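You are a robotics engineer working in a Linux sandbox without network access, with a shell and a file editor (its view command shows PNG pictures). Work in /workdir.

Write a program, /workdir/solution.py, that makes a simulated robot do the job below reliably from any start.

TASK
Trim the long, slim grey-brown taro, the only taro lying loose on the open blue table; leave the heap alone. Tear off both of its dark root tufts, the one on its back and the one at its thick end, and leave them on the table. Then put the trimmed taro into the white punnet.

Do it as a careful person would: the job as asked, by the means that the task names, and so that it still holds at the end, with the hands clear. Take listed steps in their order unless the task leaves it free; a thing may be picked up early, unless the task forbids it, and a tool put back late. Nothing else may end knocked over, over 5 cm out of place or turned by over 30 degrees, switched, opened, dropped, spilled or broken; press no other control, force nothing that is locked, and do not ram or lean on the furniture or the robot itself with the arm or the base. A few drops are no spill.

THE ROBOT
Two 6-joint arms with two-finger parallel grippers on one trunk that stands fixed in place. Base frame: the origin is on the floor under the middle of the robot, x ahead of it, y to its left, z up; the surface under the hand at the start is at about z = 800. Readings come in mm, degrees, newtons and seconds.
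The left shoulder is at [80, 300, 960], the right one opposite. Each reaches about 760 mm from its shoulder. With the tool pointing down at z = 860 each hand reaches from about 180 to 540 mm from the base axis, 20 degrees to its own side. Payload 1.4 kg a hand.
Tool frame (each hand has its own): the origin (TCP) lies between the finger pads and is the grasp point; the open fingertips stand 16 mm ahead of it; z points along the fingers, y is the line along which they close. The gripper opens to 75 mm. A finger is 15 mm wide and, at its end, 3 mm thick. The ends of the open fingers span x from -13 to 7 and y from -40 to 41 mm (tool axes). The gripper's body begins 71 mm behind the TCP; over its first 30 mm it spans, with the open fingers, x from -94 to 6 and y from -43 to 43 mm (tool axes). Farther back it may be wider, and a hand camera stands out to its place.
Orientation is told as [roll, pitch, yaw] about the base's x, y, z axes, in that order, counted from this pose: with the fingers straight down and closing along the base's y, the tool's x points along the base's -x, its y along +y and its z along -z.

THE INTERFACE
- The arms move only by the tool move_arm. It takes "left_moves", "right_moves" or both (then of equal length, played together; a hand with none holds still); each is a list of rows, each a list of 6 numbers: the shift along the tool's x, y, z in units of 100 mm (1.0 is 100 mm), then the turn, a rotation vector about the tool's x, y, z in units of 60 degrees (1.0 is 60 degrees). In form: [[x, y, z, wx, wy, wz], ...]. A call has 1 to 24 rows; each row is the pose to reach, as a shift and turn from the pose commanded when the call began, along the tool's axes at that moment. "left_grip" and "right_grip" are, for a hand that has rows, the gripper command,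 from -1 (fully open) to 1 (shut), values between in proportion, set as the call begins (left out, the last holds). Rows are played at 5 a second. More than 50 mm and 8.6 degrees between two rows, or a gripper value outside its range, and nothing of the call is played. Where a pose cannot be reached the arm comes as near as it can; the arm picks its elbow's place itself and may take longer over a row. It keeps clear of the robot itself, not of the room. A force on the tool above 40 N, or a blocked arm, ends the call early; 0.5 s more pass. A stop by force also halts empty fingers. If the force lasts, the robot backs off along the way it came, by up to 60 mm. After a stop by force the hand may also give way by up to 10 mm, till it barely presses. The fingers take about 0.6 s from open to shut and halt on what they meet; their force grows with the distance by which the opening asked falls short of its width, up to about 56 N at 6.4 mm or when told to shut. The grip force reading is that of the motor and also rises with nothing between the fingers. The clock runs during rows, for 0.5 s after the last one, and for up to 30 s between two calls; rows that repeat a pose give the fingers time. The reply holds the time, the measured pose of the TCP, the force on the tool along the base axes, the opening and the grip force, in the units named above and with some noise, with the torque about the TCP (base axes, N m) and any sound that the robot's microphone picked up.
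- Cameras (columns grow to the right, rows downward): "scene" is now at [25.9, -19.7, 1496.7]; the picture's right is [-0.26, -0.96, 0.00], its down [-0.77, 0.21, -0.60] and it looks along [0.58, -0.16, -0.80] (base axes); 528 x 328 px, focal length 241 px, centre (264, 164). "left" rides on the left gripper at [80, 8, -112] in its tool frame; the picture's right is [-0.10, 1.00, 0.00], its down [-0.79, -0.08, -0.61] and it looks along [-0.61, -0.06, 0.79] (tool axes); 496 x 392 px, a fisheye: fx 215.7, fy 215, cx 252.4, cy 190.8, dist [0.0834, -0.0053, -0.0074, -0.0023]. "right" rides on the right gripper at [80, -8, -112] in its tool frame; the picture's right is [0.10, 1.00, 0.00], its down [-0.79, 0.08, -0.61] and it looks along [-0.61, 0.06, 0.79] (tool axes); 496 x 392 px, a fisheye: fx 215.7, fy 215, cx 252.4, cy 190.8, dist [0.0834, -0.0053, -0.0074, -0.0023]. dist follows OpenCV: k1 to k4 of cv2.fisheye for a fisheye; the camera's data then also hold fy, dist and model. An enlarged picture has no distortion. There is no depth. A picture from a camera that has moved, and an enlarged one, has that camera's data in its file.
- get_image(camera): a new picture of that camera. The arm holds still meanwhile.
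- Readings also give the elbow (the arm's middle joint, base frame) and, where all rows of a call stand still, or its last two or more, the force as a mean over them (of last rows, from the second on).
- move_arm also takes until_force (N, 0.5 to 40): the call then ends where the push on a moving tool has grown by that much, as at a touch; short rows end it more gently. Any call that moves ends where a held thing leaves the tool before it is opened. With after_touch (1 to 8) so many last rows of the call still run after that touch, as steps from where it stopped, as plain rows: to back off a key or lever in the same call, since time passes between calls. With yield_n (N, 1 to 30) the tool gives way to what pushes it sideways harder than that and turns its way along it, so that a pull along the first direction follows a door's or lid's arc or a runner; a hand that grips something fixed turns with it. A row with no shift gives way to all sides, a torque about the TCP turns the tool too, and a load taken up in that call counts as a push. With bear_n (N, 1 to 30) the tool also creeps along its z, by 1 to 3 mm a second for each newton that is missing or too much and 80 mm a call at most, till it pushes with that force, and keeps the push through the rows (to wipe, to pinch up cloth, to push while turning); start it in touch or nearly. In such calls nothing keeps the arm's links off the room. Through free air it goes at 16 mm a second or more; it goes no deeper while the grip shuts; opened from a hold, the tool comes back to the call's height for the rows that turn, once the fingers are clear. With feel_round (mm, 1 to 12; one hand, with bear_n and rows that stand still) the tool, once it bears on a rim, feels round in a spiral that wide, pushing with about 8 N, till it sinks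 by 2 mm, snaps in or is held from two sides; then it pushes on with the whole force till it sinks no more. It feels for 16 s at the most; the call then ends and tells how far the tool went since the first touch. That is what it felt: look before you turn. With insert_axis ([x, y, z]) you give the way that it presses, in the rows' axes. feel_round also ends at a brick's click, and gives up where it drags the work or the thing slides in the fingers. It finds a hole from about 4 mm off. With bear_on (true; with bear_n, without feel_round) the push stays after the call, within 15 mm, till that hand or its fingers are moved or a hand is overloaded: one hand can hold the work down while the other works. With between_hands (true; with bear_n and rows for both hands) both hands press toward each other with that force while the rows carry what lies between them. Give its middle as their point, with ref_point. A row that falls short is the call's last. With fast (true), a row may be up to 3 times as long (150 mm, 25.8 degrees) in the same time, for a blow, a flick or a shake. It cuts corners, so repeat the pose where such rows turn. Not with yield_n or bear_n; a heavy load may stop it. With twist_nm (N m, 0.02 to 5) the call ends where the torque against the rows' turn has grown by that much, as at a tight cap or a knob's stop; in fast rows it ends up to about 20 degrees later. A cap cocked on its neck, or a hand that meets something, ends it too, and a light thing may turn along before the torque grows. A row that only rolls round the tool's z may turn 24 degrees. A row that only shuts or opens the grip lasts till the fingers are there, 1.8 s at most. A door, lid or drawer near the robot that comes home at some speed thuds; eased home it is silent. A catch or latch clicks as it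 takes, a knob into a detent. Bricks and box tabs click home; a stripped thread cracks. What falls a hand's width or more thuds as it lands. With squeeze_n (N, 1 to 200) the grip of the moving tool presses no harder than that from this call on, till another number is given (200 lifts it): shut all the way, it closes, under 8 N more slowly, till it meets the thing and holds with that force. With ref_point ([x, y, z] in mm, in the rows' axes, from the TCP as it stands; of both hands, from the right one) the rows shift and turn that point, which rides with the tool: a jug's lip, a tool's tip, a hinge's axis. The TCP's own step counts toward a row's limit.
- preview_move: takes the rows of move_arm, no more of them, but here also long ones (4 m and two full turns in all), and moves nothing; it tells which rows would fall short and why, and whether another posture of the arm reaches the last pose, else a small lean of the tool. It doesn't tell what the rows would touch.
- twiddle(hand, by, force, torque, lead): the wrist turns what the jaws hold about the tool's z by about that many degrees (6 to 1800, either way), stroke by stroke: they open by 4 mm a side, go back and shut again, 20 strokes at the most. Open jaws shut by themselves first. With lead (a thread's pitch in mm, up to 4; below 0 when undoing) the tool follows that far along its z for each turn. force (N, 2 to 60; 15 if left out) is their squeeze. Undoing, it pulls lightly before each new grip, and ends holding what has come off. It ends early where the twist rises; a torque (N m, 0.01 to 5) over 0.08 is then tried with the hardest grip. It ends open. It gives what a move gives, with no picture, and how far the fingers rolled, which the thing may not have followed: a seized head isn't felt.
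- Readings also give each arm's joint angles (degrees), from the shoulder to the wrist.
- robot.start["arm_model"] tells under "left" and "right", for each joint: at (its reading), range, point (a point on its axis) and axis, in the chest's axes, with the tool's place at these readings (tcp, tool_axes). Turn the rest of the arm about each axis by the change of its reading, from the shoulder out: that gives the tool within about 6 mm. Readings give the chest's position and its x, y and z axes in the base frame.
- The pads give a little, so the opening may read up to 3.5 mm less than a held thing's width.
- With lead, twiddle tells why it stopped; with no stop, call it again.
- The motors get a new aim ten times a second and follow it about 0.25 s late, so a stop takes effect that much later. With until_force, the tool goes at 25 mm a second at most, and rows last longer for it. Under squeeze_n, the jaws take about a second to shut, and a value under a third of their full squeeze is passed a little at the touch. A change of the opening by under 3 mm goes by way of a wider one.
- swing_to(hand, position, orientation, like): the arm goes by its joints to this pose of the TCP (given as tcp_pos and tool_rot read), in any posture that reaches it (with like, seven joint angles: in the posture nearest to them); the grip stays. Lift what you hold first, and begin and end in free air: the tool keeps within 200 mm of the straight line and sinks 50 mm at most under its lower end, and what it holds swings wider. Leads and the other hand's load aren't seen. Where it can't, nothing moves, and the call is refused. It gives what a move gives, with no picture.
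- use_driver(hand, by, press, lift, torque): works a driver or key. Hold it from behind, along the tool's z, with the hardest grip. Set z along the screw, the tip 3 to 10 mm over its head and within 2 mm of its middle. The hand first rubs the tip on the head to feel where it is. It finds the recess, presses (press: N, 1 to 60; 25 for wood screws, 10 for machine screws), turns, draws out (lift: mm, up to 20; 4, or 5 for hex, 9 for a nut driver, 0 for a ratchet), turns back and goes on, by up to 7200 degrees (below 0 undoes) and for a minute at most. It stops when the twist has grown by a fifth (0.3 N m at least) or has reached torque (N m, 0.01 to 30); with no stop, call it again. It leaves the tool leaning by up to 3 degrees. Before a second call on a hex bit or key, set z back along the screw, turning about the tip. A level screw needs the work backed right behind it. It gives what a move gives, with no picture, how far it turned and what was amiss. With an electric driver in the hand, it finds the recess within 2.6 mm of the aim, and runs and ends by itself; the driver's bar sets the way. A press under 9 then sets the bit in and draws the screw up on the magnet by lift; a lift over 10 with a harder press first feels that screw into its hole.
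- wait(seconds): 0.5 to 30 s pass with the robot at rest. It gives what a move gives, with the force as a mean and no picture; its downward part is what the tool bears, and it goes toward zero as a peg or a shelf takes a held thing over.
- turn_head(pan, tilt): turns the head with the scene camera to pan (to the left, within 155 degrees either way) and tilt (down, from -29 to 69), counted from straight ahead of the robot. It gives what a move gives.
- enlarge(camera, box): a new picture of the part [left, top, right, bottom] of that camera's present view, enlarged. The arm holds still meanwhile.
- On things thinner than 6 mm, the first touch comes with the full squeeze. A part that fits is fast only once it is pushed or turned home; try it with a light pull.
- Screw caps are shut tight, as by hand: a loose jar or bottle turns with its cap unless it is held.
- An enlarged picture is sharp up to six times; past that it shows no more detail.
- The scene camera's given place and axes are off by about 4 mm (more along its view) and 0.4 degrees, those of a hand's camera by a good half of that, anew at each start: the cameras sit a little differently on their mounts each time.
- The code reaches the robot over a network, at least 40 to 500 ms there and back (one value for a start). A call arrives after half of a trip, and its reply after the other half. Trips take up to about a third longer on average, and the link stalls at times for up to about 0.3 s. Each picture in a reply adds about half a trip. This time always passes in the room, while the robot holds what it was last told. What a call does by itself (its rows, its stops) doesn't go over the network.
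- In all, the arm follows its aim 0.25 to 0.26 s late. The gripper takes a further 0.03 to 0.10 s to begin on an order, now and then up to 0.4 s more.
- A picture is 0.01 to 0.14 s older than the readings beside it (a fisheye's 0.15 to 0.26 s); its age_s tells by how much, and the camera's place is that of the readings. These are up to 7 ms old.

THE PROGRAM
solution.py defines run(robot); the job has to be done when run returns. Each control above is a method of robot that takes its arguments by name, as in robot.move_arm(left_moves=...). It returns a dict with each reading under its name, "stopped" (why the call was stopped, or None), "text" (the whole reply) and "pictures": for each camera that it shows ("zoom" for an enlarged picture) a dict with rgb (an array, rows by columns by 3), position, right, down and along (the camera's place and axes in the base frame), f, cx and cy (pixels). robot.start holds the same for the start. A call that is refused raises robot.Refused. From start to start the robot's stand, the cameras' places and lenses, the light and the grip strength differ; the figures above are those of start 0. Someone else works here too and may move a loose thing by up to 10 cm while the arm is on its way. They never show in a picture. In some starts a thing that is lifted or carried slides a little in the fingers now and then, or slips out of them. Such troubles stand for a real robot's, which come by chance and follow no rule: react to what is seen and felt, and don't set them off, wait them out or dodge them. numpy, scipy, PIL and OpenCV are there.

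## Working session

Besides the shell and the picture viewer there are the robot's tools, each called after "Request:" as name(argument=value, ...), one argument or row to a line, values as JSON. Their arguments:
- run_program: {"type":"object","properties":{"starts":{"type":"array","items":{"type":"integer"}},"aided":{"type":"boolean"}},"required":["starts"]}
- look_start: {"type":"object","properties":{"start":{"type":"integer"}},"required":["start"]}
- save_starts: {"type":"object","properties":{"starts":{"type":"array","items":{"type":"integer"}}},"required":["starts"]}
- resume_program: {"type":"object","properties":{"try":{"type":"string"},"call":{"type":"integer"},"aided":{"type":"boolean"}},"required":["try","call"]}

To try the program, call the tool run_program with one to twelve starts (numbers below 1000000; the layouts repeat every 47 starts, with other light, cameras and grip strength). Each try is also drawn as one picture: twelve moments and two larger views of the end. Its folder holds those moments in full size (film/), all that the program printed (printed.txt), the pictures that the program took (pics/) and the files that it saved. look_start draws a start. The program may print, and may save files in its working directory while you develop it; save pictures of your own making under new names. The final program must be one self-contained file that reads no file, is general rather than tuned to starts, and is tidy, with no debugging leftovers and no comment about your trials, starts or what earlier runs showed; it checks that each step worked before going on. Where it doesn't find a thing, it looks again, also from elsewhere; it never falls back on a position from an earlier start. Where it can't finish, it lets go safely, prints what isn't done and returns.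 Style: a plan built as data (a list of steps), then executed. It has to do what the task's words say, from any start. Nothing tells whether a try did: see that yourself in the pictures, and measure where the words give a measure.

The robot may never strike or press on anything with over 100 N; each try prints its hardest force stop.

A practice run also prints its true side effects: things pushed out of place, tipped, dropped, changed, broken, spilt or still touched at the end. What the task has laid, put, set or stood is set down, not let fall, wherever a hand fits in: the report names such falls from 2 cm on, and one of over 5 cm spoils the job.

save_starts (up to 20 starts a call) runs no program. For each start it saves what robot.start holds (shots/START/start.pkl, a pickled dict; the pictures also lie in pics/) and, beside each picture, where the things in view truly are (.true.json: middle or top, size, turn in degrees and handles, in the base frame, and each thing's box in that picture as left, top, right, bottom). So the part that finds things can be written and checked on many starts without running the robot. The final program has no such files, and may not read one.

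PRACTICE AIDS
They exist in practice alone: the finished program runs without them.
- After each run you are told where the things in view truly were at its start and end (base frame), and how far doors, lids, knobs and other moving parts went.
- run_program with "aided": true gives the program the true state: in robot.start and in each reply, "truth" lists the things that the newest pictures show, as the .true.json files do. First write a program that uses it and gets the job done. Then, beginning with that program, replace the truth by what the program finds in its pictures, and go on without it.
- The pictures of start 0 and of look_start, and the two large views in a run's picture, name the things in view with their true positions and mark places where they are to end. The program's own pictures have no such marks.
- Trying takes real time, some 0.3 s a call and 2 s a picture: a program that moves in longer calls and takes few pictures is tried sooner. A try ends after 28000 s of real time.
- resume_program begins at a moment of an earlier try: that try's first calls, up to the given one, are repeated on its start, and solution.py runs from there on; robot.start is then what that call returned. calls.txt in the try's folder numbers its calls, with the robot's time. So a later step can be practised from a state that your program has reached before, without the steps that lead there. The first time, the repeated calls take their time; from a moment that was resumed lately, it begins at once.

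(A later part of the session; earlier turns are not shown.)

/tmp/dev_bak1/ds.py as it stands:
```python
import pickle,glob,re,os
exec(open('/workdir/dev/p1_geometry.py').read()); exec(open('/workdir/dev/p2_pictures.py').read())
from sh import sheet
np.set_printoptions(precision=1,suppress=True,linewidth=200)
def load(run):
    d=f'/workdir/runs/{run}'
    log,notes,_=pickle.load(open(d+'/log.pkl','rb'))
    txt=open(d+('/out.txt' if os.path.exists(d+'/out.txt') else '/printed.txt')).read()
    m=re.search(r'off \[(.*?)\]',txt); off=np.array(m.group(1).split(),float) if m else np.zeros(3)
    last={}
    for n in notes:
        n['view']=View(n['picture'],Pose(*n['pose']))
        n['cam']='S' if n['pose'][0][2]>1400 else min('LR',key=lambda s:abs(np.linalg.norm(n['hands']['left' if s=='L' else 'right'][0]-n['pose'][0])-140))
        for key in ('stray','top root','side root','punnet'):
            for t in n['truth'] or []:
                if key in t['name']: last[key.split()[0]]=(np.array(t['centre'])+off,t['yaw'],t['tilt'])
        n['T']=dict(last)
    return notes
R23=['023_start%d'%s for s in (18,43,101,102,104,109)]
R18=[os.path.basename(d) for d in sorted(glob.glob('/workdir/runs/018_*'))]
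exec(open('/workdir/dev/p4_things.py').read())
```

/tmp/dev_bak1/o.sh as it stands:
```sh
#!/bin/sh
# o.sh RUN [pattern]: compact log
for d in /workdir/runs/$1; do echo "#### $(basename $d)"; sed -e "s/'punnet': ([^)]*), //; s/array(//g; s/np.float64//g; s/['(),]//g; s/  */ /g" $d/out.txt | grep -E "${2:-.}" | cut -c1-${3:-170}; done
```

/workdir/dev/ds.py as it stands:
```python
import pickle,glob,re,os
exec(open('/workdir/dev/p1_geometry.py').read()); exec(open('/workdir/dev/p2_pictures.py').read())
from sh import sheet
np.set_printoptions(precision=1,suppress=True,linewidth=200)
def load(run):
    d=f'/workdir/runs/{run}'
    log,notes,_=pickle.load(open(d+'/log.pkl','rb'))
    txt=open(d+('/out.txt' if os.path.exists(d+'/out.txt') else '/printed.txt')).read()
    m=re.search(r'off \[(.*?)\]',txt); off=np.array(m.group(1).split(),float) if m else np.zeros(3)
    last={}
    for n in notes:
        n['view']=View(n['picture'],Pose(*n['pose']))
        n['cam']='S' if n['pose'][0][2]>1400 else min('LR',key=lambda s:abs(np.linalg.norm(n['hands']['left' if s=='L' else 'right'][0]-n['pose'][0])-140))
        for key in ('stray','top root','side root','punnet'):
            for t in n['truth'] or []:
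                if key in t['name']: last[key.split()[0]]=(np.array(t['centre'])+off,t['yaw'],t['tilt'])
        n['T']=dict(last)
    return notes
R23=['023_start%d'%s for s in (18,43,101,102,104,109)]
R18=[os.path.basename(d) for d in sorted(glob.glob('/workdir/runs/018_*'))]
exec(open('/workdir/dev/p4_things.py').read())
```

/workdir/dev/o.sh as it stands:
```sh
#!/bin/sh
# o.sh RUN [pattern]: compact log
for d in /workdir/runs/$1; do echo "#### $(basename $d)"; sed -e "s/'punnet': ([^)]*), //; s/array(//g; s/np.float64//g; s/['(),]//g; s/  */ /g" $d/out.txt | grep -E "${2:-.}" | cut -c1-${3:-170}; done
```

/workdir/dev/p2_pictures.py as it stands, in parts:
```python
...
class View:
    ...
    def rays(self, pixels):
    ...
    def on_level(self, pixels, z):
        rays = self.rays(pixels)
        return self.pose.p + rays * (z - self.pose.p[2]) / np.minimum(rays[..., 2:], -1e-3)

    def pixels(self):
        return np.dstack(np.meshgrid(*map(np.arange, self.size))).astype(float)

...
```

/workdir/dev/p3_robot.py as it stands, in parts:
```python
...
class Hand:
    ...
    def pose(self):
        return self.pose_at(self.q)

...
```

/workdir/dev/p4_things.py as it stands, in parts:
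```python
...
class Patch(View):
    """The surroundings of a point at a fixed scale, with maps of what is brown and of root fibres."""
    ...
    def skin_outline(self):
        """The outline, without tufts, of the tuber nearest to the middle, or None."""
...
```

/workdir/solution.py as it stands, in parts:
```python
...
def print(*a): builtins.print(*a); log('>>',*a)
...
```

```bash
cd /workdir/dev; cat mv.py; python3 mv.py 031_start120 123 141; python3 mv.py 031_start116 161 175
```

```text
import sys
from ds import *
log,notes,M=pickle.load(open(f'/workdir/runs/{sys.argv[1]}/log.pkl','rb'))
ch={s:Chain(log[0][2],s) for s in('left','right')}
for m in M:
    if int(sys.argv[2])<=m['call']<=int(sys.argv[3]):
        r=log[m['call']][2]; s=m['side']; f=lambda q: ch[s].forward(q+m['bias'][:6])[0].p+m['bias'][6:]
        print(m['call'],s[0],len(m['cmd']),'cmd',f(m['cmd'][-1]),'got',f(m['q1']),'lag',np.degrees(m['cmd'][-1]-m['q1']),'F',r[s+'_contact_force'],'w',r[s+'_gripper_width'],r.get('heard') or '')
123 r 3 cmd [392.6 -35.9 885.1] got [388.6 -37.8 878. ] lag [-0.2 -0.3 -1.   0.5 -0.5 -0.3] F [0.4, 0.4, -1.9] w 40.6 
124 r 8 cmd [430.3  57.6 878.6] got [428.4  54.9 880.1] lag [-0.   1.2 -1.6  0.9 -0.7 -0.6] F [-8.6, -4.2, -0.2] w 40.6 
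126 r 5 cmd [431.1  87.9 845.7] got [427.5  84.7 847.9] lag [ 0.2  0.9 -1.1 -0.3  0.5  0.3] F [-6.3, -6.1, 1.1] w 40.6 
127 r 2 cmd [430.5  85.3 842. ] got [429.5  85.  848.3] lag [ 0.1  1.1 -0.8  0.4  0.5  0.1] F [-0.5, -0.9, 1.6] w 40.6 
128 r 2 cmd [428.1  82.9 838.2] got [428.2  83.6 845.3] lag [ 0.1  1.1 -0.8  0.8  0.4 -0.3] F [0.7, -0.7, 1.6] w 40.6 
130 r 8 cmd [425.4 107.  823.7] got [421.7 103.  825.9] lag [ 0.2  1.1 -1.4 -0.1  0.4  0.2] F [-3.8, -3.8, 0.8] w 40.6 
131 r 2 cmd [427.3 106.5 823.5] got [423.2 103.3 825.7] lag [ 0.1  1.3 -2.   0.8  0.4 -0.3] F [-4.5, -3.4, 0.8] w 40.6 
132 r 2 cmd [428.5 107.2 824.1] got [426.4 105.7 827.6] lag [ 0.1  1.  -1.3  0.7  0.4 -0.4] F [-6.8, -4.1, 0.8] w 40.6 
133 r 2 cmd [425.  104.7 822.2] got [425.7 104.9 826.9] lag [ 0.1  0.7 -0.4  0.5  0.3 -0.4] F [1.5, 1.3, 0.2] w 40.6 
135 r 2 cmd [423.  104.  822.4] got [423.3 103.1 823.6] lag [ 0.1  0.4 -0.6  0.5 -0.  -0.1] F [2.7, 1.9, -0.8] w 40.6 
136 r 2 cmd [423.9 104.9 825.8] got [423.3 103.  823.5] lag [ 0.   0.2 -0.9  0.6 -0.3  0.2] F [-0.5, -0.5, 0.4] w 40.6 
137 r 2 cmd [425.2 105.9 829.5] got [423.1 103.  824.2] lag [ 0.  -0.  -1.   0.4 -0.3  0.1] F [2.8, 1.9, -1.1] w 40.6 
138 r 2 cmd [427.2 107.6 832.8] got [424.4 104.4 824.9] lag [ 0.  -0.2 -1.3  0.9 -0.2 -0.3] F [4.7, 2.4, -1.3] w 40.6 
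139 r 3 cmd [427.2 107.6 832.8] got [425.7  99.3 823. ] lag [ 0.4 -0.1 -1.4  0.1 -0.8 -0.4] F [2.9, 0.8, -1.1] w 0.0 pop
140 r 4 cmd [428.6  96.1 835.8] got [423.9  93.4 824.9] lag [-0.2 -0.5 -1.3  0.6 -0.5  0.3] F [5.6, 3.7, -2.1] w 0.0 
141 r 4 cmd [430.   84.5 838.7] got [425.8  83.3 830.2] lag [-0.3 -0.3 -1.2  0.9 -0.4  0.1] F [7.9, 5.3, -2.6] w 0.0 
161 r 3 cmd [433.1 -74.6 883.8] got [431.  -74.1 878.8] lag [-0.2 -0.5 -0.3  0.2 -0.2 -0.2] F [7.0, 2.3, -1.3] w 39.4 
162 r 8 cmd [467.7  22.7 873.8] got [469.6  20.8 877.3] lag [ 0.2  0.7 -0.5  0.5 -0.2 -0.4] F [-8.3, -2.8, -1.5] w 39.4 
164 r 5 cmd [466.6  49.1 837. ] got [466.   47.6 842.3] lag [ 0.1  1.  -0.7 -0.   0.  -0. ] F [-9.1, -4.2, 1.0] w 39.4 
165 r 2 cmd [466.5  46.1 834.6] got [466.3  46.7 838.8] lag [-0.   0.4  0.2 -0.4  0.1 -0. ] F [-5.4, -2.8, 0.2] w 39.4 
167 r 8 cmd [462.5  68.8 816.6] got [460.6  66.6 820.5] lag [ 0.2  0.7 -0.5 -0.7  0.6  0.6] F [-6.7, -3.8, 1.0] w 39.4 
168 r 2 cmd [465.2  69.4 818.1] got [465.7  69.8 822.7] lag [ 0.1  0.6 -0.3  0.2  0.3  0.2] F [-3.1, -1.5, 1.0] w 39.4 
169 r 2 cmd [462.1  65.6 816.9] got [463.   66.9 820. ] lag [-0.1  0.5 -0.3  0.6 -0.2 -0.4] F [6.2, 3.7, -0.5] w 39.4 
171 r 2 cmd [461.   66.2 819.1] got [462.1  66.2 820.2] lag [-0.   0.1  0.2 -0.1 -0.4 -0.3] F [2.7, 1.0, 0.2] w 39.4 
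172 r 2 cmd [462.6  67.8 821.6] got [463.3  67.3 820.3] lag [-0.1 -0.3  0.5 -0.5 -0.5  0. ] F [8.7, 4.0, -0.9] w 39.4 
173 r 3 cmd [462.6  67.8 821.6] got [465.4  65.1 819.2] lag [ 0.2 -0.2  0.1  0.  -0.6  0. ] F [3.1, 2.5, -0.3] w 0.0 pop
174 r 4 cmd [464.1  56.3 824.6] got [462.1  56.4 820.9] lag [-0.3 -0.  -0.6  0.4 -0.5  0.2] F [2.0, 0.0, -1.0] w 0.0 
175 r 4 cmd [465.6  44.8 827.5] got [464.3  45.5 826.5] lag [-0.3  0.3 -0.6  0.5 -0.4  0.3] F [-2.4, -1.0, -0.2] w 0.0 
```

```bash
cd /workdir; cat dev/t2.py | head -30; cat > dev/t3.py <<'E'
import numpy as np
SQ=15
def run(robot):
    def show(tag,r):
        T={t['name'][:9]:(np.round(t['centre'],0).tolist(),t['yaw'],t['tilt']) for t in r.get('truth') or [] if 'side root' in t['name'] or 'stray' in t['name']}
        print(tag,r['right_tcp_pos'],r['right_gripper_width'],r['right_gripper_force'],r.get('heard') or '',T)
    show('start',robot.start)
    z=[0]*6
    r=robot.move_arm(right_moves=[z]*3,right_grip=1,squeeze_n=SQ); show('grip',r)
    for s in range(3):
        rows=[[0.0436*1.2*k/4,0,-0.09*1.2*k/4,0,0,8/60*k/4] for k in range(1,5)]
        r=robot.move_arm(right_moves=rows,squeeze_n=max(SQ,15+5*s)); show('tug',r)
E
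cp dev/t3.py solution.py; sed -n '170,176p' runs/031_start116/calls.txt | cut -c1-150; sed -n '136,141p' runs/031_start120/calls.txt | cut -c1-150;  dev/o.sh '029_start116' 'grip 0'
```

```text
import numpy as np
def run(robot):
    r=robot.start
    def show(r,x=''):
        T={t['name'][:4]:(*map(int,t['centre']),int(t['yaw']),t['tilt']) for t in r.get('truth') or [] if 'root' in t['name'] or 'stray' in t['name']}
        print(x,r.get('time_s'),r.get('right_tcp_pos'),r.get('right_gripper_width'),r.get('right_gripper_force'),r['stopped'],r.get('heard'),*T.values())
    show(r)
    for w in (30.5,27.4,24.3,21.2,18.1,15):
        r=robot.move_arm(right_moves=[[0.]*6]*2,right_grip=1-2*w/75); show(r,w)
170 167.2 s get_image
171 168.5 s move_arm
172 169.5 s move_arm
173 170.9 s move_arm
174 172.2 s move_arm
175 173.6 s move_arm
176 174.4 s move_arm
136 159.1 s move_arm
137 160.1 s move_arm
138 161.2 s move_arm
139 162.6 s move_arm
140 164.1 s move_arm
141 165.6 s move_arm
#### 029_start116
 [32] left grip 0 -> 35.7 [543.2 126.7 822.3] [-86. 56.3]
 [54] right grip 0 -> 21.8 [457.5 63.9 850. ] [72.2 27. ]
 [80] right grip 0 -> 0.0 [465.9 16.9 819.6] [107.4 40.5]
 [110] right grip 0 -> 36.4 [439.9 68. 822.9] [70.4 44.9]
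```

Request:
resume_program(
  try="031_start116",
  call=172,
  aided=true,
)

```text
start 116: the program ran to its end; ended at 177 s after 4 calls; force stops 0; side effects: long taro is still touched; long taro/cap2 is still touched; picture: runs/032_start116/film.png
truly, at the start (base frame, mm): slim grey stray taro middle [557.0, 126.0, 817.0], turned -90.0 degrees; punnet middle [685.0, -80.0, 827.0], turned -90.0 degrees; right work glove middle [520.0, -396.0, 804.0], turned -94.0 degrees; top root tuft middle [558.0, 124.0, 845.0], turned -90.0 degrees; side root tuft middle [569.0, 91.0, 823.0], turned -90.0 degrees; mud cake middle [623.0, 513.0, 804.0], turned -80.0 degrees; left work glove middle [704.0, -395.0, 804.0], turned -87.0 degrees; mud cake middle [517.0, 644.0, 805.0], turned -105.0 degrees
truly, at the end (base frame, mm): slim grey stray taro middle [474.0, 120.0, 819.0], turned -110.0 degrees; punnet middle [685.0, -80.0, 827.0], turned -90.0 degrees; side root tuft middle [476.0, 53.0, 831.0], turned -136.0 degrees; top root tuft middle [447.0, -67.0, 807.0], turned -99.0 degrees; mud cake middle [623.0, 513.0, 804.0], turned -80.0 degrees; scrubbing brush middle [847.0, 341.0, 842.0], turned -15.0 degrees; right work glove middle [520.0, -396.0, 804.0], turned -94.0 degrees
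start [473.1, 74.9, 829.4] 39.4 0.2  {'slim grey': ([474.0, 120.0, 819.0], -110.0, 18), 'side root': ([472.0, 83.0, 823.0], -110.0, 18)}
grip [472.1, 74.9, 827.2] 18.7 13.7 pop {'slim grey': ([474.0, 120.0, 819.0], -110.0, 18), 'side root': ([470.0, 84.0, 815.0], -121.0, 15)}
tug [472.0, 64.2, 831.9] 18.7 13.9  {'slim grey': ([474.0, 120.0, 819.0], -110.0, 18), 'side root': ([470.0, 76.0, 820.0], -126.0, 18)}
tug [473.8, 52.3, 835.4] 18.7 16.2  {'slim grey': ([474.0, 120.0, 819.0], -110.0, 18), 'side root': ([473.0, 64.0, 825.0], -131.0, 22)}
tug [475.9, 40.8, 841.0] 18.4 21.0  {'slim grey': ([474.0, 120.0, 819.0], -110.0, 18), 'side root': ([476.0, 53.0, 831.0], -136.0, 26)}
```

Request:
resume_program(
  try="031_start120",
  call=138,
  aided=true,
)

```text
start 120: the program ran to its end; ended at 168 s after 4 calls; force stops 0; side effects: long taro is still touched; long taro/cap2 is still touched; picture: runs/033_start120/film.png
truly, at the start (base frame, mm): slim grey stray taro middle [507.0, 176.0, 817.0], turned -90.0 degrees; punnet middle [635.0, -30.0, 827.0], turned -90.0 degrees; right work glove middle [470.0, -346.0, 804.0], turned -94.0 degrees; top root tuft middle [508.0, 174.0, 845.0], turned -90.0 degrees; side root tuft middle [519.0, 141.0, 823.0], turned -90.0 degrees; left work glove middle [654.0, -345.0, 804.0], turned -87.0 degrees; mud cake middle [573.0, 563.0, 804.0], turned -80.0 degrees; mud cake middle [467.0, 694.0, 805.0], turned -105.0 degrees; scrubbing brush middle [797.0, 391.0, 842.0], turned -15.0 degrees; hand brush middle [820.0, -310.0, 839.0], turned -86.0 degrees
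truly, at the end (base frame, mm): slim grey stray taro middle [421.0, 152.0, 817.0], turned -106.0 degrees; punnet middle [635.0, -30.0, 827.0], turned -90.0 degrees; side root tuft middle [424.0, 85.0, 831.0], turned -119.0 degrees; top root tuft middle [398.0, -29.0, 807.0], turned -115.0 degrees; right work glove middle [470.0, -346.0, 804.0], turned -94.0 degrees; mud cake middle [573.0, 563.0, 804.0], turned -80.0 degrees; scrubbing brush middle [797.0, 391.0, 842.0], turned -15.0 degrees
start [424.8, 103.7, 825.4] 40.6 0.1  {'slim grey': ([421.0, 152.0, 817.0], -106.0, 28), 'side root': ([423.0, 116.0, 826.0], -106.0, 28)}
grip [424.5, 103.0, 824.8] 19.9 11.1 pop {'slim grey': ([421.0, 152.0, 817.0], -106.0, 28), 'side root': ([421.0, 116.0, 825.0], -109.0, 28)}
tug [424.1, 92.6, 825.1] 19.9 11.4  {'slim grey': ([421.0, 152.0, 817.0], -106.0, 28), 'side root': ([420.0, 107.0, 825.0], -112.0, 25)}
tug [426.0, 80.8, 830.4] 19.9 15.4  {'slim grey': ([421.0, 152.0, 817.0], -106.0, 28), 'side root': ([423.0, 95.0, 830.0], -116.0, 23)}
tug [425.9, 70.1, 831.6] 19.5 25.8  {'slim grey': ([421.0, 152.0, 817.0], -106.0, 28), 'side root': ([424.0, 85.0, 831.0], -119.0, 23)}
```

Request:
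resume_program(
  try="029_start116",
  call=79,
  aided=true,
)

```text
start 116: the program ran to its end; ended at 85 s after 4 calls; force stops 0; side effects: long taro is still touched; picture: runs/034_start116/film.png
truly, at the start (base frame, mm): slim grey stray taro middle [557.0, 126.0, 817.0], turned -90.0 degrees; punnet middle [685.0, -80.0, 827.0], turned -90.0 degrees; right work glove middle [520.0, -396.0, 804.0], turned -94.0 degrees; top root tuft middle [558.0, 124.0, 845.0], turned -90.0 degrees; side root tuft middle [569.0, 91.0, 823.0], turned -90.0 degrees; mud cake middle [623.0, 513.0, 804.0], turned -80.0 degrees; left work glove middle [704.0, -395.0, 804.0], turned -87.0 degrees; mud cake middle [517.0, 644.0, 805.0], turned -105.0 degrees
truly, at the end (base frame, mm): slim grey stray taro middle [467.0, 74.0, 819.0], turned -98.0 degrees; punnet middle [685.0, -80.0, 827.0], turned -90.0 degrees; side root tuft middle [438.0, 16.0, 809.0], turned 94.0 degrees; top root tuft middle [450.0, -125.0, 807.0], turned -98.0 degrees; right work glove middle [520.0, -396.0, 804.0], turned -94.0 degrees; left work glove middle [704.0, -395.0, 804.0], turned -87.0 degrees
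start [477.3, 28.9, 831.1] 40.1 0.1  {'slim grey': ([468.0, 72.0, 821.0], -98.0, 23), 'side root': ([472.0, 35.0, 825.0], -98.0, 23)}
grip [477.1, 24.7, 825.7] 0.0 9.7 pop {'slim grey': ([467.0, 74.0, 819.0], -98.0, 23), 'side root': ([437.0, 20.0, 811.0], 92.0, 82)}
tug [481.2, 16.0, 833.3] 0.0 9.8  {'slim grey': ([467.0, 74.0, 819.0], -98.0, 23), 'side root': ([438.0, 16.0, 809.0], 94.0, 78)}
tug [483.0, 4.5, 834.8] 0.0 10.1  {'slim grey': ([467.0, 74.0, 819.0], -98.0, 23), 'side root': ([438.0, 16.0, 809.0], 94.0, 78)}
tug [485.1, -8.3, 835.8] 0.0 9.7  {'slim grey': ([467.0, 74.0, 819.0], -98.0, 23), 'side root': ([438.0, 16.0, 809.0], 94.0, 78)}
```

```bash
cd /workdir; cat dev/sh.py; ls runs/034_start116 runs/034_start116/pics runs/029_start116/pics | head -80; python3 dev/mv.py 029_start116 68 82; dev/o.sh '029_start116' 'taro \[|pinch'
```

```text
import sys,pickle,cv2,numpy as np
def sheet(ims,cols,path='/tmp/m.png',h=330):
    out=[]
    for lab,im in ims:
        im=np.clip(im,0,255).astype(np.uint8)
        if im.ndim==2: im=np.dstack([im]*3)
        if im.shape[1]>im.shape[0]*1.2:
            d=(im.shape[1]-im.shape[0])//2; im=im[:,d:d+im.shape[0]]
        im=cv2.resize(im,(h,h),interpolation=cv2.INTER_AREA)[...,::-1].copy()
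        cv2.putText(im,str(lab),(3,14),0,0.45,(0,255,255),1); out.append(im)
    while len(out)%cols: out.append(np.zeros((h,h,3),np.uint8))
    cv2.imwrite(path,np.vstack([np.hstack(out[i:i+cols]) for i in range(0,len(out),cols)]))
if __name__=='__main__':
    log,notes,extra=pickle.load(open(f'/workdir/runs/{sys.argv[1]}/log.pkl','rb'))
    tags=sys.argv[2:]
    sheet([(f"{n['call']} {n['tag']}",n['picture']['rgb']) for n in notes if not tags or n['tag'] in tags],5)
runs/029_start116/pics:
000_left.json
000_left.png
000_right.json
000_right.png
000_scene.json
000_scene.png
002_scene.json
002_scene.png
003_left.json
003_left.png
004_right.json
004_right.png
005_scene.json
005_scene.png
006_zoom.json
006_zoom.png
007_zoom.json
007_zoom.png
008_scene.json
008_scene.png
009_zoom.json
009_zoom.png
010_zoom.json
010_zoom.png
011_zoom.json
011_zoom.png
012_zoom.json
012_zoom.png
013_zoom.json
013_zoom.png
014_zoom.json
014_zoom.png
015_zoom.json
015_zoom.png
016_left.json
016_left.png
017_zoom.json
017_zoom.png
018_right.json
018_right.png
019_zoom.json
019_zoom.png
022_left.json
022_left.png
023_zoom.json
023_zoom.png
025_left.json
025_left.png
026_zoom.json
026_zoom.png
033_left.json
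033_left.png
036_left.json
036_left.png
037_zoom.json
037_zoom.png
038_zoom.json
038_zoom.png
039_zoom.json
039_zoom.png
043_left.json
043_left.png
049_left.json
049_left.png
050_zoom.json
050_zoom.png
051_zoom.json
051_zoom.png
055_right.json
055_right.png
057_right.json
057_right.png
060_right.json
060_right.png
068_zoom.json
068_zoom.png
071_right.json
071_right.png
077_left.json
73 r 3 cmd [ 433.5 -135.7  883.2] got [ 430.2 -135.4  876.5] lag [-0.3 -0.5 -0.7  0.6 -0.4 -0.3] F [-0.7, 0.7, -2.4] w 40.1 
74 r 10 cmd [478.8 -24.4 877.7] got [480.1 -27.1 880.3] lag [ 0.2  0.4  0.1 -0.3 -0.4  0. ] F [-9.8, -2.3, -0.4] w 40.1 
76 r 6 cmd [467.8   1.6 834.3] got [471.    0.6 841.5] lag [ 0.2  1.  -0.1  0.1 -0.3  0.2] F [1.2, -0.3, 3.7] w 40.1 
78 r 9 cmd [461.5  20.9 815.6] got [464.4  21.3 822.9] lag [ 0.2  0.5  0.5 -0.4  0.4  0.4] F [0.4, -0.3, 0.6] w 40.1 
80 r 5 cmd [462.2  19.7 815.7] got [465.9  16.9 819.6] lag [ 0.3  0.6 -0.  -0.1 -0.5  0.4] F [-0.5, -0.2, 1.4] w 0.0 pop
81 r 4 cmd [465.6   8.6 818.6] got [465.3   9.7 822.9] lag [-0.2  0.9 -0.6  0.3 -0.4  0.2] F [2.4, 0.7, -0.3] w 0.0 
82 r 4 cmd [469.1  -2.5 821.5] got [469.9  -0.9 825. ] lag [-0.2  0.4  0.1  0.  -0.1  0.3] F [7.2, 1.5, 0.9] w 0.0 
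#### 029_start116
== hold the taro [19] {stray: 557 126 817 -90 17 top: 558 124 845 -90 17 side: 569 91 823 -90 17}
 [35] taro [543.8 117.2 818.8] -94 L [543.3 126.5 822.2] [-86.2 56.3] 35.7 [back [-3.7 -0.5 23.4] end [24.8 12.5 3.6]]
 [46] taro [457.8 68.6 819. ] -107 L [459.9 77.8 822.3] [-100.8 56. ] 35.7 [back [-3.4 -0.4 24.7] end [24.8 12.6 0.8]]
 [46] pinch [455.8 63.6 848.5] [72.7 27. ] 0
 [69] taro [454.7 64.5 820.6] -104 L [457.2 74.3 823.8] [-102.1 55.2] 34.3 [end [26. 12.5 3. ]]
 [72] pinch [465.4 20.5 823.4] [107.4 40. ] 0
 [88] taro [455.5 67.2 818.4] -104 L [458. 76.7 821.7] [-101.9 55.9] 34.3 []
== let go of the taro [91] {stray: 468 74 819 -98 23 top: 450 -125 807 -98 0 side: 512 41 807 -48 88}
```

```bash
cd /workdir; sed -n '70,82p' runs/029_start116/calls.txt; ls runs/029_start116/pics | tail -60 | grep png | head -20;ls runs/034_start116/ runs/034_start116/*/
```

```text
70 67.1 s enlarge
71 67.3 s enlarge
72 67.4 s enlarge
73 69.7 s move_arm
74 72.3 s move_arm
75 72.3 s get_image
76 74.7 s move_arm
77 74.8 s get_image
78 77.8 s move_arm
79 77.9 s get_image
80 80.2 s move_arm
81 81.8 s move_arm
82 83.3 s move_arm
086_right.png
088_right.png
091_right.png
097_zoom.png
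099_left.png
100_zoom.png
102_zoom.png
103_zoom.png
104_zoom.png
105_zoom.png
108_left.png
109_zoom.png
112_zoom.png
116_right.png
117_zoom.png
121_right.png
122_zoom.png
125_right.png
132_right.png
133_zoom.png
runs/034_start116/:
calls.txt
film
film.png
pics
printed.txt
solution.py

runs/034_start116/film/:
00_0s.png
01_11s.png
02_23s.png
03_29s.png
04_34s.png
05_41s.png
06_51s.png
07_59s.png
08_66s.png
09_72s.png
10_84s.png
11_85s.png

runs/034_start116/pics/:
092_right.json
092_right.png
```

```bash
cd /workdir; python3 - <<'E'
import cv2,numpy as np,glob
fs=['runs/029_start116/pics/086_right.png','runs/029_start116/pics/088_right.png','runs/029_start116/pics/091_right.png','runs/034_start116/pics/092_right.png']
ims=[cv2.resize(cv2.imread(f)[100:330,130:380],None,fx=2,fy=2,interpolation=cv2.INTER_CUBIC) for f in fs]
cv2.imwrite('/tmp/m.png',np.vstack([np.hstack(ims[:2]),np.hstack(ims[2:])]))
E
```

```text
(no output)
```

View /tmp/m.png

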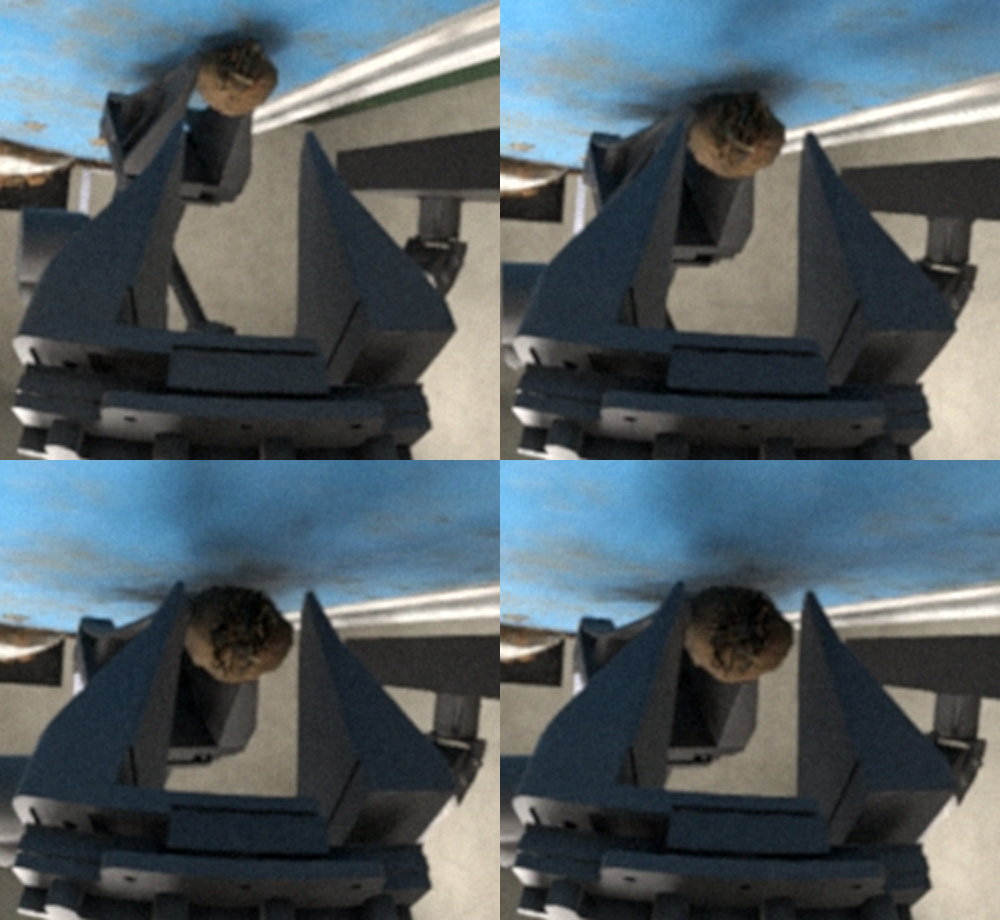

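```bash
cd /workdir; sed -i 's/^SQ=.*/SQ=7/' dev/t3.py; cp dev/t3.py solution.py
```

```text
(no output)
```

Request:
resume_program(
  try="029_start116",
  call=79,
  aided=true,
)

```text
start 116: the program ran to its end; ended at 85 s after 4 calls; force stops 0; side effects: long taro is still touched; picture: runs/035_start116/film.png
truly, at the start (base frame, mm): slim grey stray taro middle [557.0, 126.0, 817.0], turned -90.0 degrees; punnet middle [685.0, -80.0, 827.0], turned -90.0 degrees; right work glove middle [520.0, -396.0, 804.0], turned -94.0 degrees; top root tuft middle [558.0, 124.0, 845.0], turned -90.0 degrees; side root tuft middle [569.0, 91.0, 823.0], turned -90.0 degrees; mud cake middle [623.0, 513.0, 804.0], turned -80.0 degrees; left work glove middle [704.0, -395.0, 804.0], turned -87.0 degrees; mud cake middle [517.0, 644.0, 805.0], turned -105.0 degrees
truly, at the end (base frame, mm): slim grey stray taro middle [467.0, 73.0, 820.0], turned -98.0 degrees; punnet middle [685.0, -80.0, 827.0], turned -90.0 degrees; side root tuft middle [500.0, 27.0, 807.0], turned 11.0 degrees; top root tuft middle [450.0, -125.0, 807.0], turned -98.0 degrees; right work glove middle [520.0, -396.0, 804.0], turned -94.0 degrees; left work glove middle [704.0, -395.0, 804.0], turned -87.0 degrees
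start [477.4, 28.9, 831.1] 40.1 0.2  {'slim grey': ([468.0, 72.0, 821.0], -98.0, 23), 'side root': ([472.0, 35.0, 825.0], -98.0, 23)}
grip [475.0, 28.5, 827.2] 18.4 4.7 pop {'slim grey': ([467.0, 72.0, 820.0], -98.0, 23), 'side root': ([471.0, 36.0, 824.0], -95.0, 19)}
tug [477.5, 20.0, 829.7] 0.0 10.9  {'slim grey': ([467.0, 73.0, 820.0], -98.0, 23), 'side root': ([500.0, 27.0, 807.0], 11.0, 88)}
tug [479.4, 10.0, 834.0] 0.0 10.1  {'slim grey': ([467.0, 73.0, 820.0], -98.0, 23), 'side root': ([500.0, 27.0, 807.0], 11.0, 88)}
tug [483.3, -2.1, 837.2] 0.0 10.7  {'slim grey': ([467.0, 73.0, 820.0], -98.0, 23), 'side root': ([500.0, 27.0, 807.0], 11.0, 88)}
```

Request:
resume_program(
  try="031_start116",
  call=172,
  aided=true,
)

```text
start 116: the program ran to its end; ended at 176 s after 4 calls; force stops 0; side effects: long taro is still touched; long taro/cap2 is still touched; picture: runs/036_start116/film.png
truly, at the start (base frame, mm): slim grey stray taro middle [557.0, 126.0, 817.0], turned -90.0 degrees; punnet middle [685.0, -80.0, 827.0], turned -90.0 degrees; right work glove middle [520.0, -396.0, 804.0], turned -94.0 degrees; top root tuft middle [558.0, 124.0, 845.0], turned -90.0 degrees; side root tuft middle [569.0, 91.0, 823.0], turned -90.0 degrees; mud cake middle [623.0, 513.0, 804.0], turned -80.0 degrees; left work glove middle [704.0, -395.0, 804.0], turned -87.0 degrees; mud cake middle [517.0, 644.0, 805.0], turned -105.0 degrees
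truly, at the end (base frame, mm): slim grey stray taro middle [474.0, 120.0, 819.0], turned -110.0 degrees; punnet middle [685.0, -80.0, 827.0], turned -90.0 degrees; side root tuft middle [478.0, 51.0, 837.0], turned -118.0 degrees; top root tuft middle [447.0, -67.0, 807.0], turned -99.0 degrees; scrubbing brush middle [847.0, 341.0, 842.0], turned -15.0 degrees; right work glove middle [520.0, -396.0, 804.0], turned -94.0 degrees
start [473.1, 74.9, 829.4] 39.4 0.2  {'slim grey': ([474.0, 120.0, 819.0], -110.0, 18), 'side root': ([472.0, 83.0, 823.0], -110.0, 18)}
grip [472.7, 75.2, 827.9] 20.1 6.3 pop {'slim grey': ([474.0, 120.0, 819.0], -110.0, 18), 'side root': ([472.0, 83.0, 823.0], -110.0, 19)}
tug [472.4, 64.4, 830.7] 19.7 15.0  {'slim grey': ([474.0, 120.0, 819.0], -110.0, 18), 'side root': ([472.0, 74.0, 827.0], -112.0, 24)}
tug [474.8, 52.8, 837.7] 19.4 21.1  {'slim grey': ([474.0, 120.0, 819.0], -110.0, 18), 'side root': ([476.0, 63.0, 835.0], -115.0, 30)}
tug [474.2, 40.4, 839.7] 19.4 21.6  {'slim grey': ([474.0, 120.0, 819.0], -110.0, 18), 'side root': ([478.0, 51.0, 837.0], -118.0, 36)}
```

```bash
cd /workdir; for r in 026 028 029 030 031; do for d in runs/${r}_*; do [ -f $d/out.txt ] || continue; echo -n "$(basename $d) "; awk '/== tear off the back/{f=1;next} /^==/{f=0} f' $d/out.txt | grep -E "pinch|grip 0|pop|tug|ease" | sed -e "s/array(//g; s/['(),]//g; s/  */ /g" | awk '/grip 0/{printf " G %s|",$6} /pop/{printf " pop"} /tug/{printf " t%s",$3} /ease/{printf " e%s",$3}'; echo; done; done; python3 - <<'E'
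import pickle
log,_,_=pickle.load(open('/workdir/runs/026_start116/log.pkl','rb'))
for n,k,r in log:
    if r.get('heard'): print(n,repr(r['heard']), [l for l in r['text'].splitlines() if 'heard' in l or 'pop' in l]); print(list(r))
E
```

```text
026_start116  G 21.8| t21.8 t20.7 pop t20.7 t20.7
026_start117  pop G 19.7| t19.7 t19.7 t19.7
026_start118  G 20.9| t20.5 pop t20.5 t20.5
026_start119  G 21.5| t21.1 t20.7 t20.4 t19.2 pop t19.2
026_start120  pop G 20.3| t20.3 t20.3 t20.3
026_start121  pop G 19.7| t19.7 t19.7 t19.7
026_start122  G 21.6| t21.2 t20.9 t20.2 t19.4 t19.1 t19.1 pop t19.1
026_start123  pop G 19.2| t19.2 t19.2 t19.0
026_start124  pop G 19.4| t19.4 t19.4 t19.4
026_start125  G 22.3| pop t20.2 t20.2
026_start126  G 21.7| t20.9 t20.9 t20.1 pop t19.4
026_start157  G 21.7| t21.1 t20.9 t20.3 pop t20.2
028_start119  G 21.8| t21.8 t21.1 t19.6 pop t19.2 t19.2
028_start122  pop G 18.7| t18.7 t18.7
028_start123  G 21.4| t21.1 t20.7 t20.6 t19.4 pop t19.4
029_start116  G 21.8| t21.4 t20.4 t20.4 pop t20.1
029_start117  G 21.3| t20.8 t20.8 t20.2 pop t20.2
029_start118  G 29.6| t27.7 pop t18.6 t18.6
029_start119  G 21.8| t21.5 t20.7 t20.4 t19.2 t19.2 pop t19.2
029_start120  pop G 20.3| t20.3 t20.3 t20.3
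029_start121 
030_start116 
030_start117  pop G 19.2| t20.0 t20.0 t19.7 e20.2
030_start120 
030_start121 
031_start116  G 22.1| pop t22.4 t22.4 e21.1
031_start120  G 29.2| t28.1 pop t20.3 t20.3 e20.7
031_start121  pop G 20.2| t20.6 t20.6 t20.6 e21.1 G 0.0|
move_arm 'pop' ['heard: pop']
['stopped', 'text', 'time_s', 'left_tcp_pos', 'left_tool_rot', 'left_contact_force', 'left_ft_torque', 'left_gripper_width', 'left_gripper_force', 'left_joint angles', 'left_elbow', 'right_tcp_pos', 'right_tool_rot', 'right_contact_force', 'right_ft_torque', 'right_gripper_width', 'right_gripper_force', 'right_joint angles', 'right_elbow', "right joints allow a turn about the tool's z of", 'chest position', 'chest axes', 'head pan, tilt', 'heard']
move_arm 'pop' ['heard: pop']
['stopped', 'text', 'time_s', 'left_tcp_pos', 'left_tool_rot', 'left_contact_force', 'left_mean force', 'left_ft_torque', 'left_gripper_width', 'left_gripper_force', 'left_joint angles', 'left_elbow', 'right_tcp_pos', 'right_tool_rot', 'right_contact_force', 'right_mean force', 'right_ft_torque', 'right_gripper_width', 'right_gripper_force', 'right_joint angles', 'right_elbow', "right joints allow a turn about the tool's z of", 'chest position', 'chest axes', 'head pan, tilt', 'heard']
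```

```bash
cd /workdir/dev; python3 sh.py 031_start116 "hold the taro l"; cat ds.py | head -40
```

```text
import pickle,glob,re,os
exec(open('/workdir/dev/p1_geometry.py').read()); exec(open('/workdir/dev/p2_pictures.py').read())
from sh import sheet
np.set_printoptions(precision=1,suppress=True,linewidth=200)
def load(run):
    d=f'/workdir/runs/{run}'
    log,notes,_=pickle.load(open(d+'/log.pkl','rb'))
    txt=open(d+('/out.txt' if os.path.exists(d+'/out.txt') else '/printed.txt')).read()
    m=re.search(r'off \[(.*?)\]',txt); off=np.array(m.group(1).split(),float) if m else np.zeros(3)
    last={}
    for n in notes:
        n['view']=View(n['picture'],Pose(*n['pose']))
        n['cam']='S' if n['pose'][0][2]>1400 else min('LR',key=lambda s:abs(np.linalg.norm(n['hands']['left' if s=='L' else 'right'][0]-n['pose'][0])-140))
        for key in ('stray','top root','side root','punnet'):
            for t in n['truth'] or []:
                if key in t['name']: last[key.split()[0]]=(np.array(t['centre'])+off,t['yaw'],t['tilt'])
        n['T']=dict(last)
    return notes
R23=['023_start%d'%s for s in (18,43,101,102,104,109)]
R18=[os.path.basename(d) for d in sorted(glob.glob('/workdir/runs/018_*'))]
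exec(open('/workdir/dev/p4_things.py').read())
```

View /tmp/m.png

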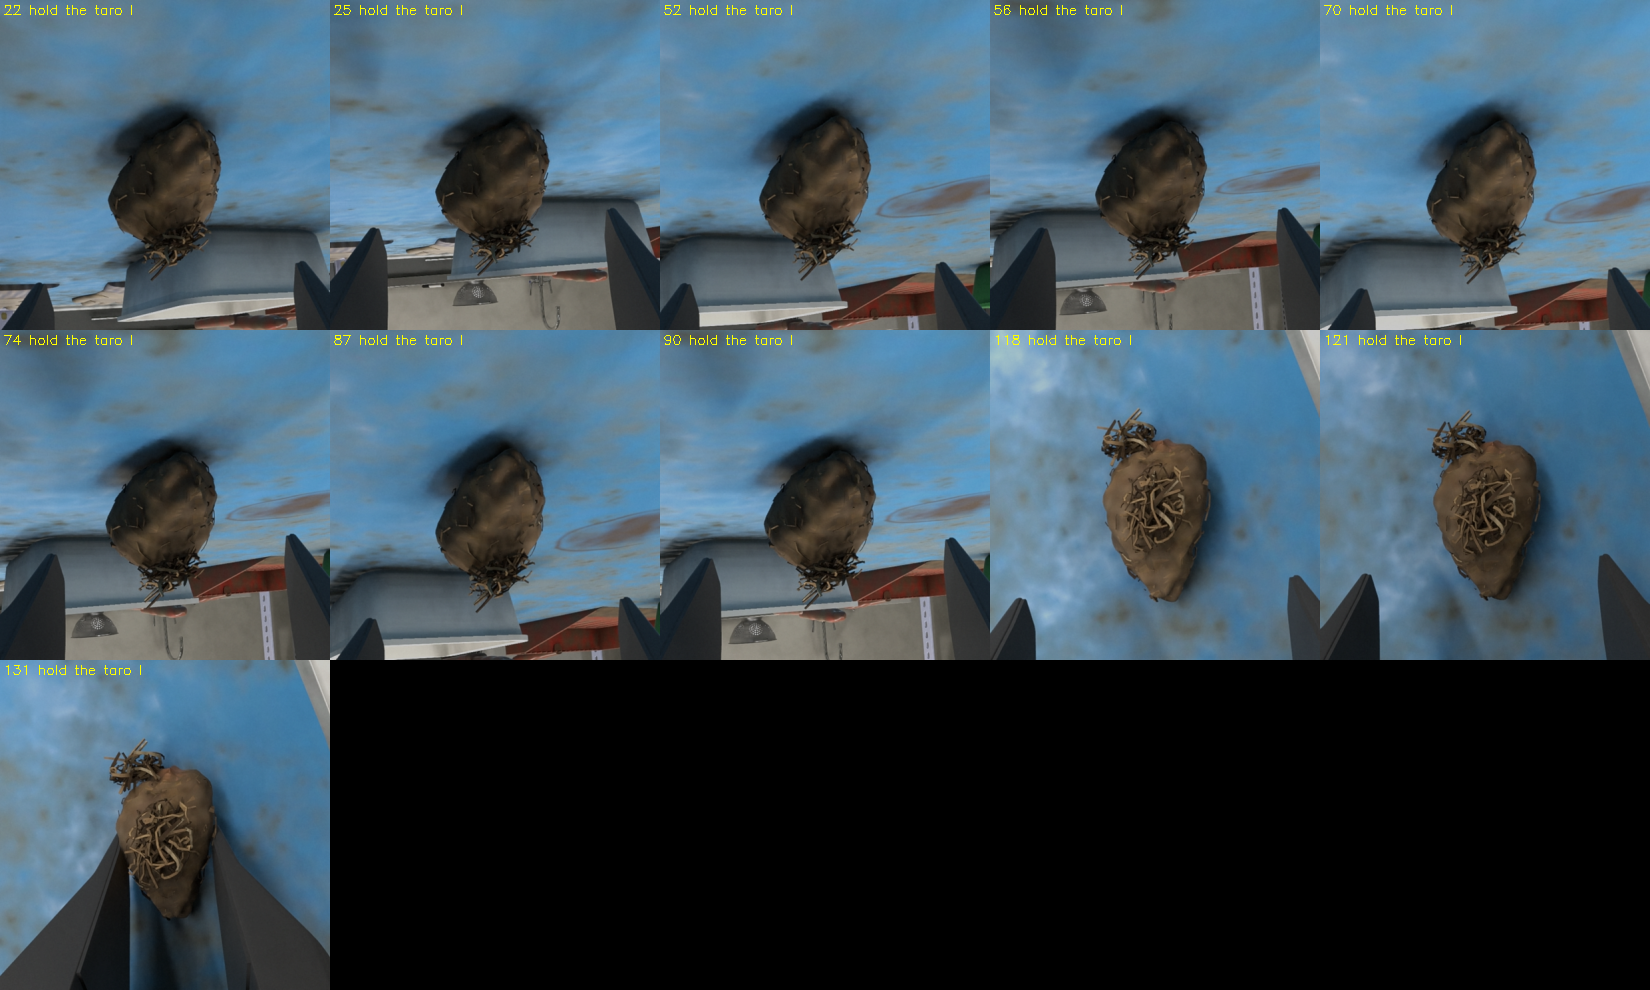

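```bash
cd /workdir/dev; cat > e18.py <<'E'
from ds import *
res=[]
for d in sorted(glob.glob('/workdir/runs/02[689]_*')+glob.glob('/workdir/runs/03[01]_*')):
    run=os.path.basename(d)
    if not os.path.exists(d+'/log.pkl'): continue
    out=[]
    for n in load(run):
        if n['tag'] in('hold the taro l','pick the taro  r','hold the taro r','pick the taro  l'):
            v=n['view']; pt=v.on_level(v.centre,819) if v.rays(v.centre)[2]<-0.2 else v.pose.p+170*v.rays(v.centre)
            p=Patch(v,pt)
            r=np.linalg.norm(p.pixels()-p.centre,axis=-1)
            o=p.skin_outline()
            out.append('%.2f/%.0f'%(p.brown[r<14*2.5].mean(), -1 if o is None else np.linalg.norm((o.min(0)+o.max(0))/2-p.centre)/2.5))
    print(run,*out)
E
python3 e18.py
```

```text
026_start116 0.00/43 0.07/35 0.93/14 0.02/45 0.21/39
026_start117 0.00/41 0.05/35 0.94/14 0.03/47 0.15/34
026_start118 0.00/42 0.01/36 0.86/14 0.01/48 0.28/40
026_start119 0.00/39 0.08/34 0.99/11 0.00/47 0.22/21
026_start120 0.00/40 0.11/34 0.97/12 0.01/48 0.08/33
026_start121 0.00/39 0.06/35 0.95/12 0.03/49 0.17/39
026_start122 0.00/39 0.02/36 0.90/16 0.00/43 0.01/36 0.93/15 0.03/48 0.17/38
026_start123 0.00/40 0.03/36 0.95/13 0.00/40 0.02/35 0.94/13 0.02/48 0.18/37
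026_start124 0.00/41 0.02/35 0.90/13 0.00/48 0.25/21
026_start125 0.00/40 0.02/35 0.90/14 0.01/46 0.14/33
026_start126 0.00/41 0.07/35 0.97/12 0.03/46 0.21/40
026_start157 0.00/42 0.06/35 0.94/14 0.01/48 0.12/38
028_start119 0.00/39 0.05/35 0.99/12 0.03/48 0.22/40
028_start122 0.00/39 0.02/36 0.91/15 0.03/49 0.15/36
028_start123 0.00/39 0.04/35 0.94/14 0.02/48 0.14/35
029_start116 0.00/42 0.06/35 0.94/13 0.01/-1 0.13/39
029_start117 0.00/-1 0.00/41 0.04/36 0.92/14 0.00/41 0.01/36 0.90/15 0.02/48 0.14/35
029_start118 0.00/42 0.00/36 0.87/14 0.00/40 0.01/36 0.89/14 0.02/48 0.19/38 0.00/50 0.00/33 0.00/48 0.24/13
029_start119 0.00/-1 0.09/39 0.00/-1 0.23/40 0.00/39 0.07/34 0.98/12 0.01/47 0.28/18
029_start120 0.00/40 0.13/34 0.98/11 0.02/47 0.13/33
029_start121 0.00/39 0.22/32 0.00/42 0.00/36 0.91/12 0.00/41 0.00/36 0.92/12 0.00/42 0.00/41 0.00/42 0.00/42 0.00/37 0.00/40 0.00/41 0.00/41
030_start116
030_start117 0.00/-1 0.00/41 0.03/36 0.95/13 0.03/48 0.15/34
030_start120
030_start121
031_start116 0.04/47 0.10/32 0.15/47 0.34/24 0.12/48 0.36/24 0.12/47 0.32/25 0.00/41 0.08/35 0.93/13 0.03/49 0.13/36
031_start120 0.00/-1 0.16/36 0.00/-1 0.15/35 0.00/39 0.11/34 0.99/11 0.00/39 0.13/34 1.00/12 0.00/40 0.11/34 0.99/12 0.00/39 0.09/34 0.99/12 0.02/50 0.11/33
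031_start121 0.00/37 0.15/32 0.00/-1 0.09/41 0.00/41 0.02/35 0.94/13 0.02/48 0.14/37
```

```bash
cd /workdir/dev; sed -i 's/v=n\[.view.\]; pt=.*/v=n["view"]; c=v.size\/2-0.5; pt=v.on_level(c,819) if v.rays(c)[2]<-0.6 else v.pose.p+np.linalg.norm(np.array(n["T"]["stray"][0])-v.pose.p)*v.rays(c) if n["T"] else v.pose.p+170*v.rays(c)/' e18.py; python3 e18.py
```

```text
026_start116 1.00/12 1.00/11 1.00/7 0.89/4 0.95/4
026_start117 1.00/10 1.00/10 1.00/7 0.94/4 0.97/3
026_start118 1.00/10 1.00/11 1.00/8 0.94/4 0.96/4
026_start119 1.00/10 1.00/10 1.00/7 0.92/5 0.96/6
026_start120 1.00/11 1.00/10 1.00/6 0.80/6 0.83/6
026_start121 1.00/10 1.00/10 1.00/7 0.96/4 1.00/3
026_start122 1.00/11 1.00/11 1.00/7 1.00/11 1.00/10 1.00/8 0.94/5 0.95/4
026_start123 1.00/12 1.00/8 1.00/8 1.00/12 1.00/9 1.00/8 0.93/5 0.96/6
026_start124 1.00/10 1.00/11 1.00/7 0.93/6 0.97/6
026_start125 1.00/10 1.00/11 1.00/7 0.87/5 0.87/7
026_start126 1.00/10 1.00/10 1.00/7 0.94/4 0.97/4
026_start157 1.00/11 1.00/10 1.00/8 0.78/8 0.81/8
028_start119 1.00/10 1.00/10 1.00/6 0.99/5 0.99/5
028_start122 1.00/11 1.00/11 1.00/8 0.95/6 0.96/4
028_start123 1.00/10 1.00/10 1.00/7 0.97/5 0.93/6
029_start116 1.00/11 1.00/11 1.00/7 0.96/6 0.98/4
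029_start117 0.00/63 1.00/10 1.00/10 1.00/7 1.00/11 1.00/10 1.00/6 0.99/4 0.98/3
029_start118 1.00/11 1.00/10 1.00/8 1.00/11 1.00/10 1.00/7 0.97/5 0.96/5 0.97/8 0.92/7 0.96/6 0.94/7
029_start119 1.00/3 1.00/2 1.00/3 1.00/2 1.00/11 1.00/10 1.00/6 0.99/4 0.98/4
029_start120 1.00/11 1.00/9 1.00/7 0.80/8 0.80/7
029_start121 1.00/8 1.00/8 1.00/7 1.00/9 1.00/9 1.00/8 1.00/8 1.00/8 1.00/7 1.00/7 1.00/7 1.00/8 1.00/9 1.00/7 1.00/7 1.00/8
030_start116
030_start117 0.00/62 1.00/10 1.00/10 1.00/8 0.99/4 0.98/4
030_start120
030_start121
031_start116 0.71/9 0.63/11 0.75/11 0.59/26 0.65/12 0.57/25 0.70/12 0.59/12 1.00/11 1.00/11 1.00/8 0.96/6 0.97/5
031_start120 0.95/5 0.99/3 1.00/7 1.00/5 1.00/11 1.00/10 1.00/7 1.00/11 1.00/9 1.00/6 1.00/11 1.00/9 1.00/6 1.00/11 1.00/10 1.00/6 0.85/8 0.79/7
031_start121 1.00/8 1.00/8 1.00/6 1.00/6 1.00/10 1.00/11 1.00/7 0.99/4 0.99/3
```

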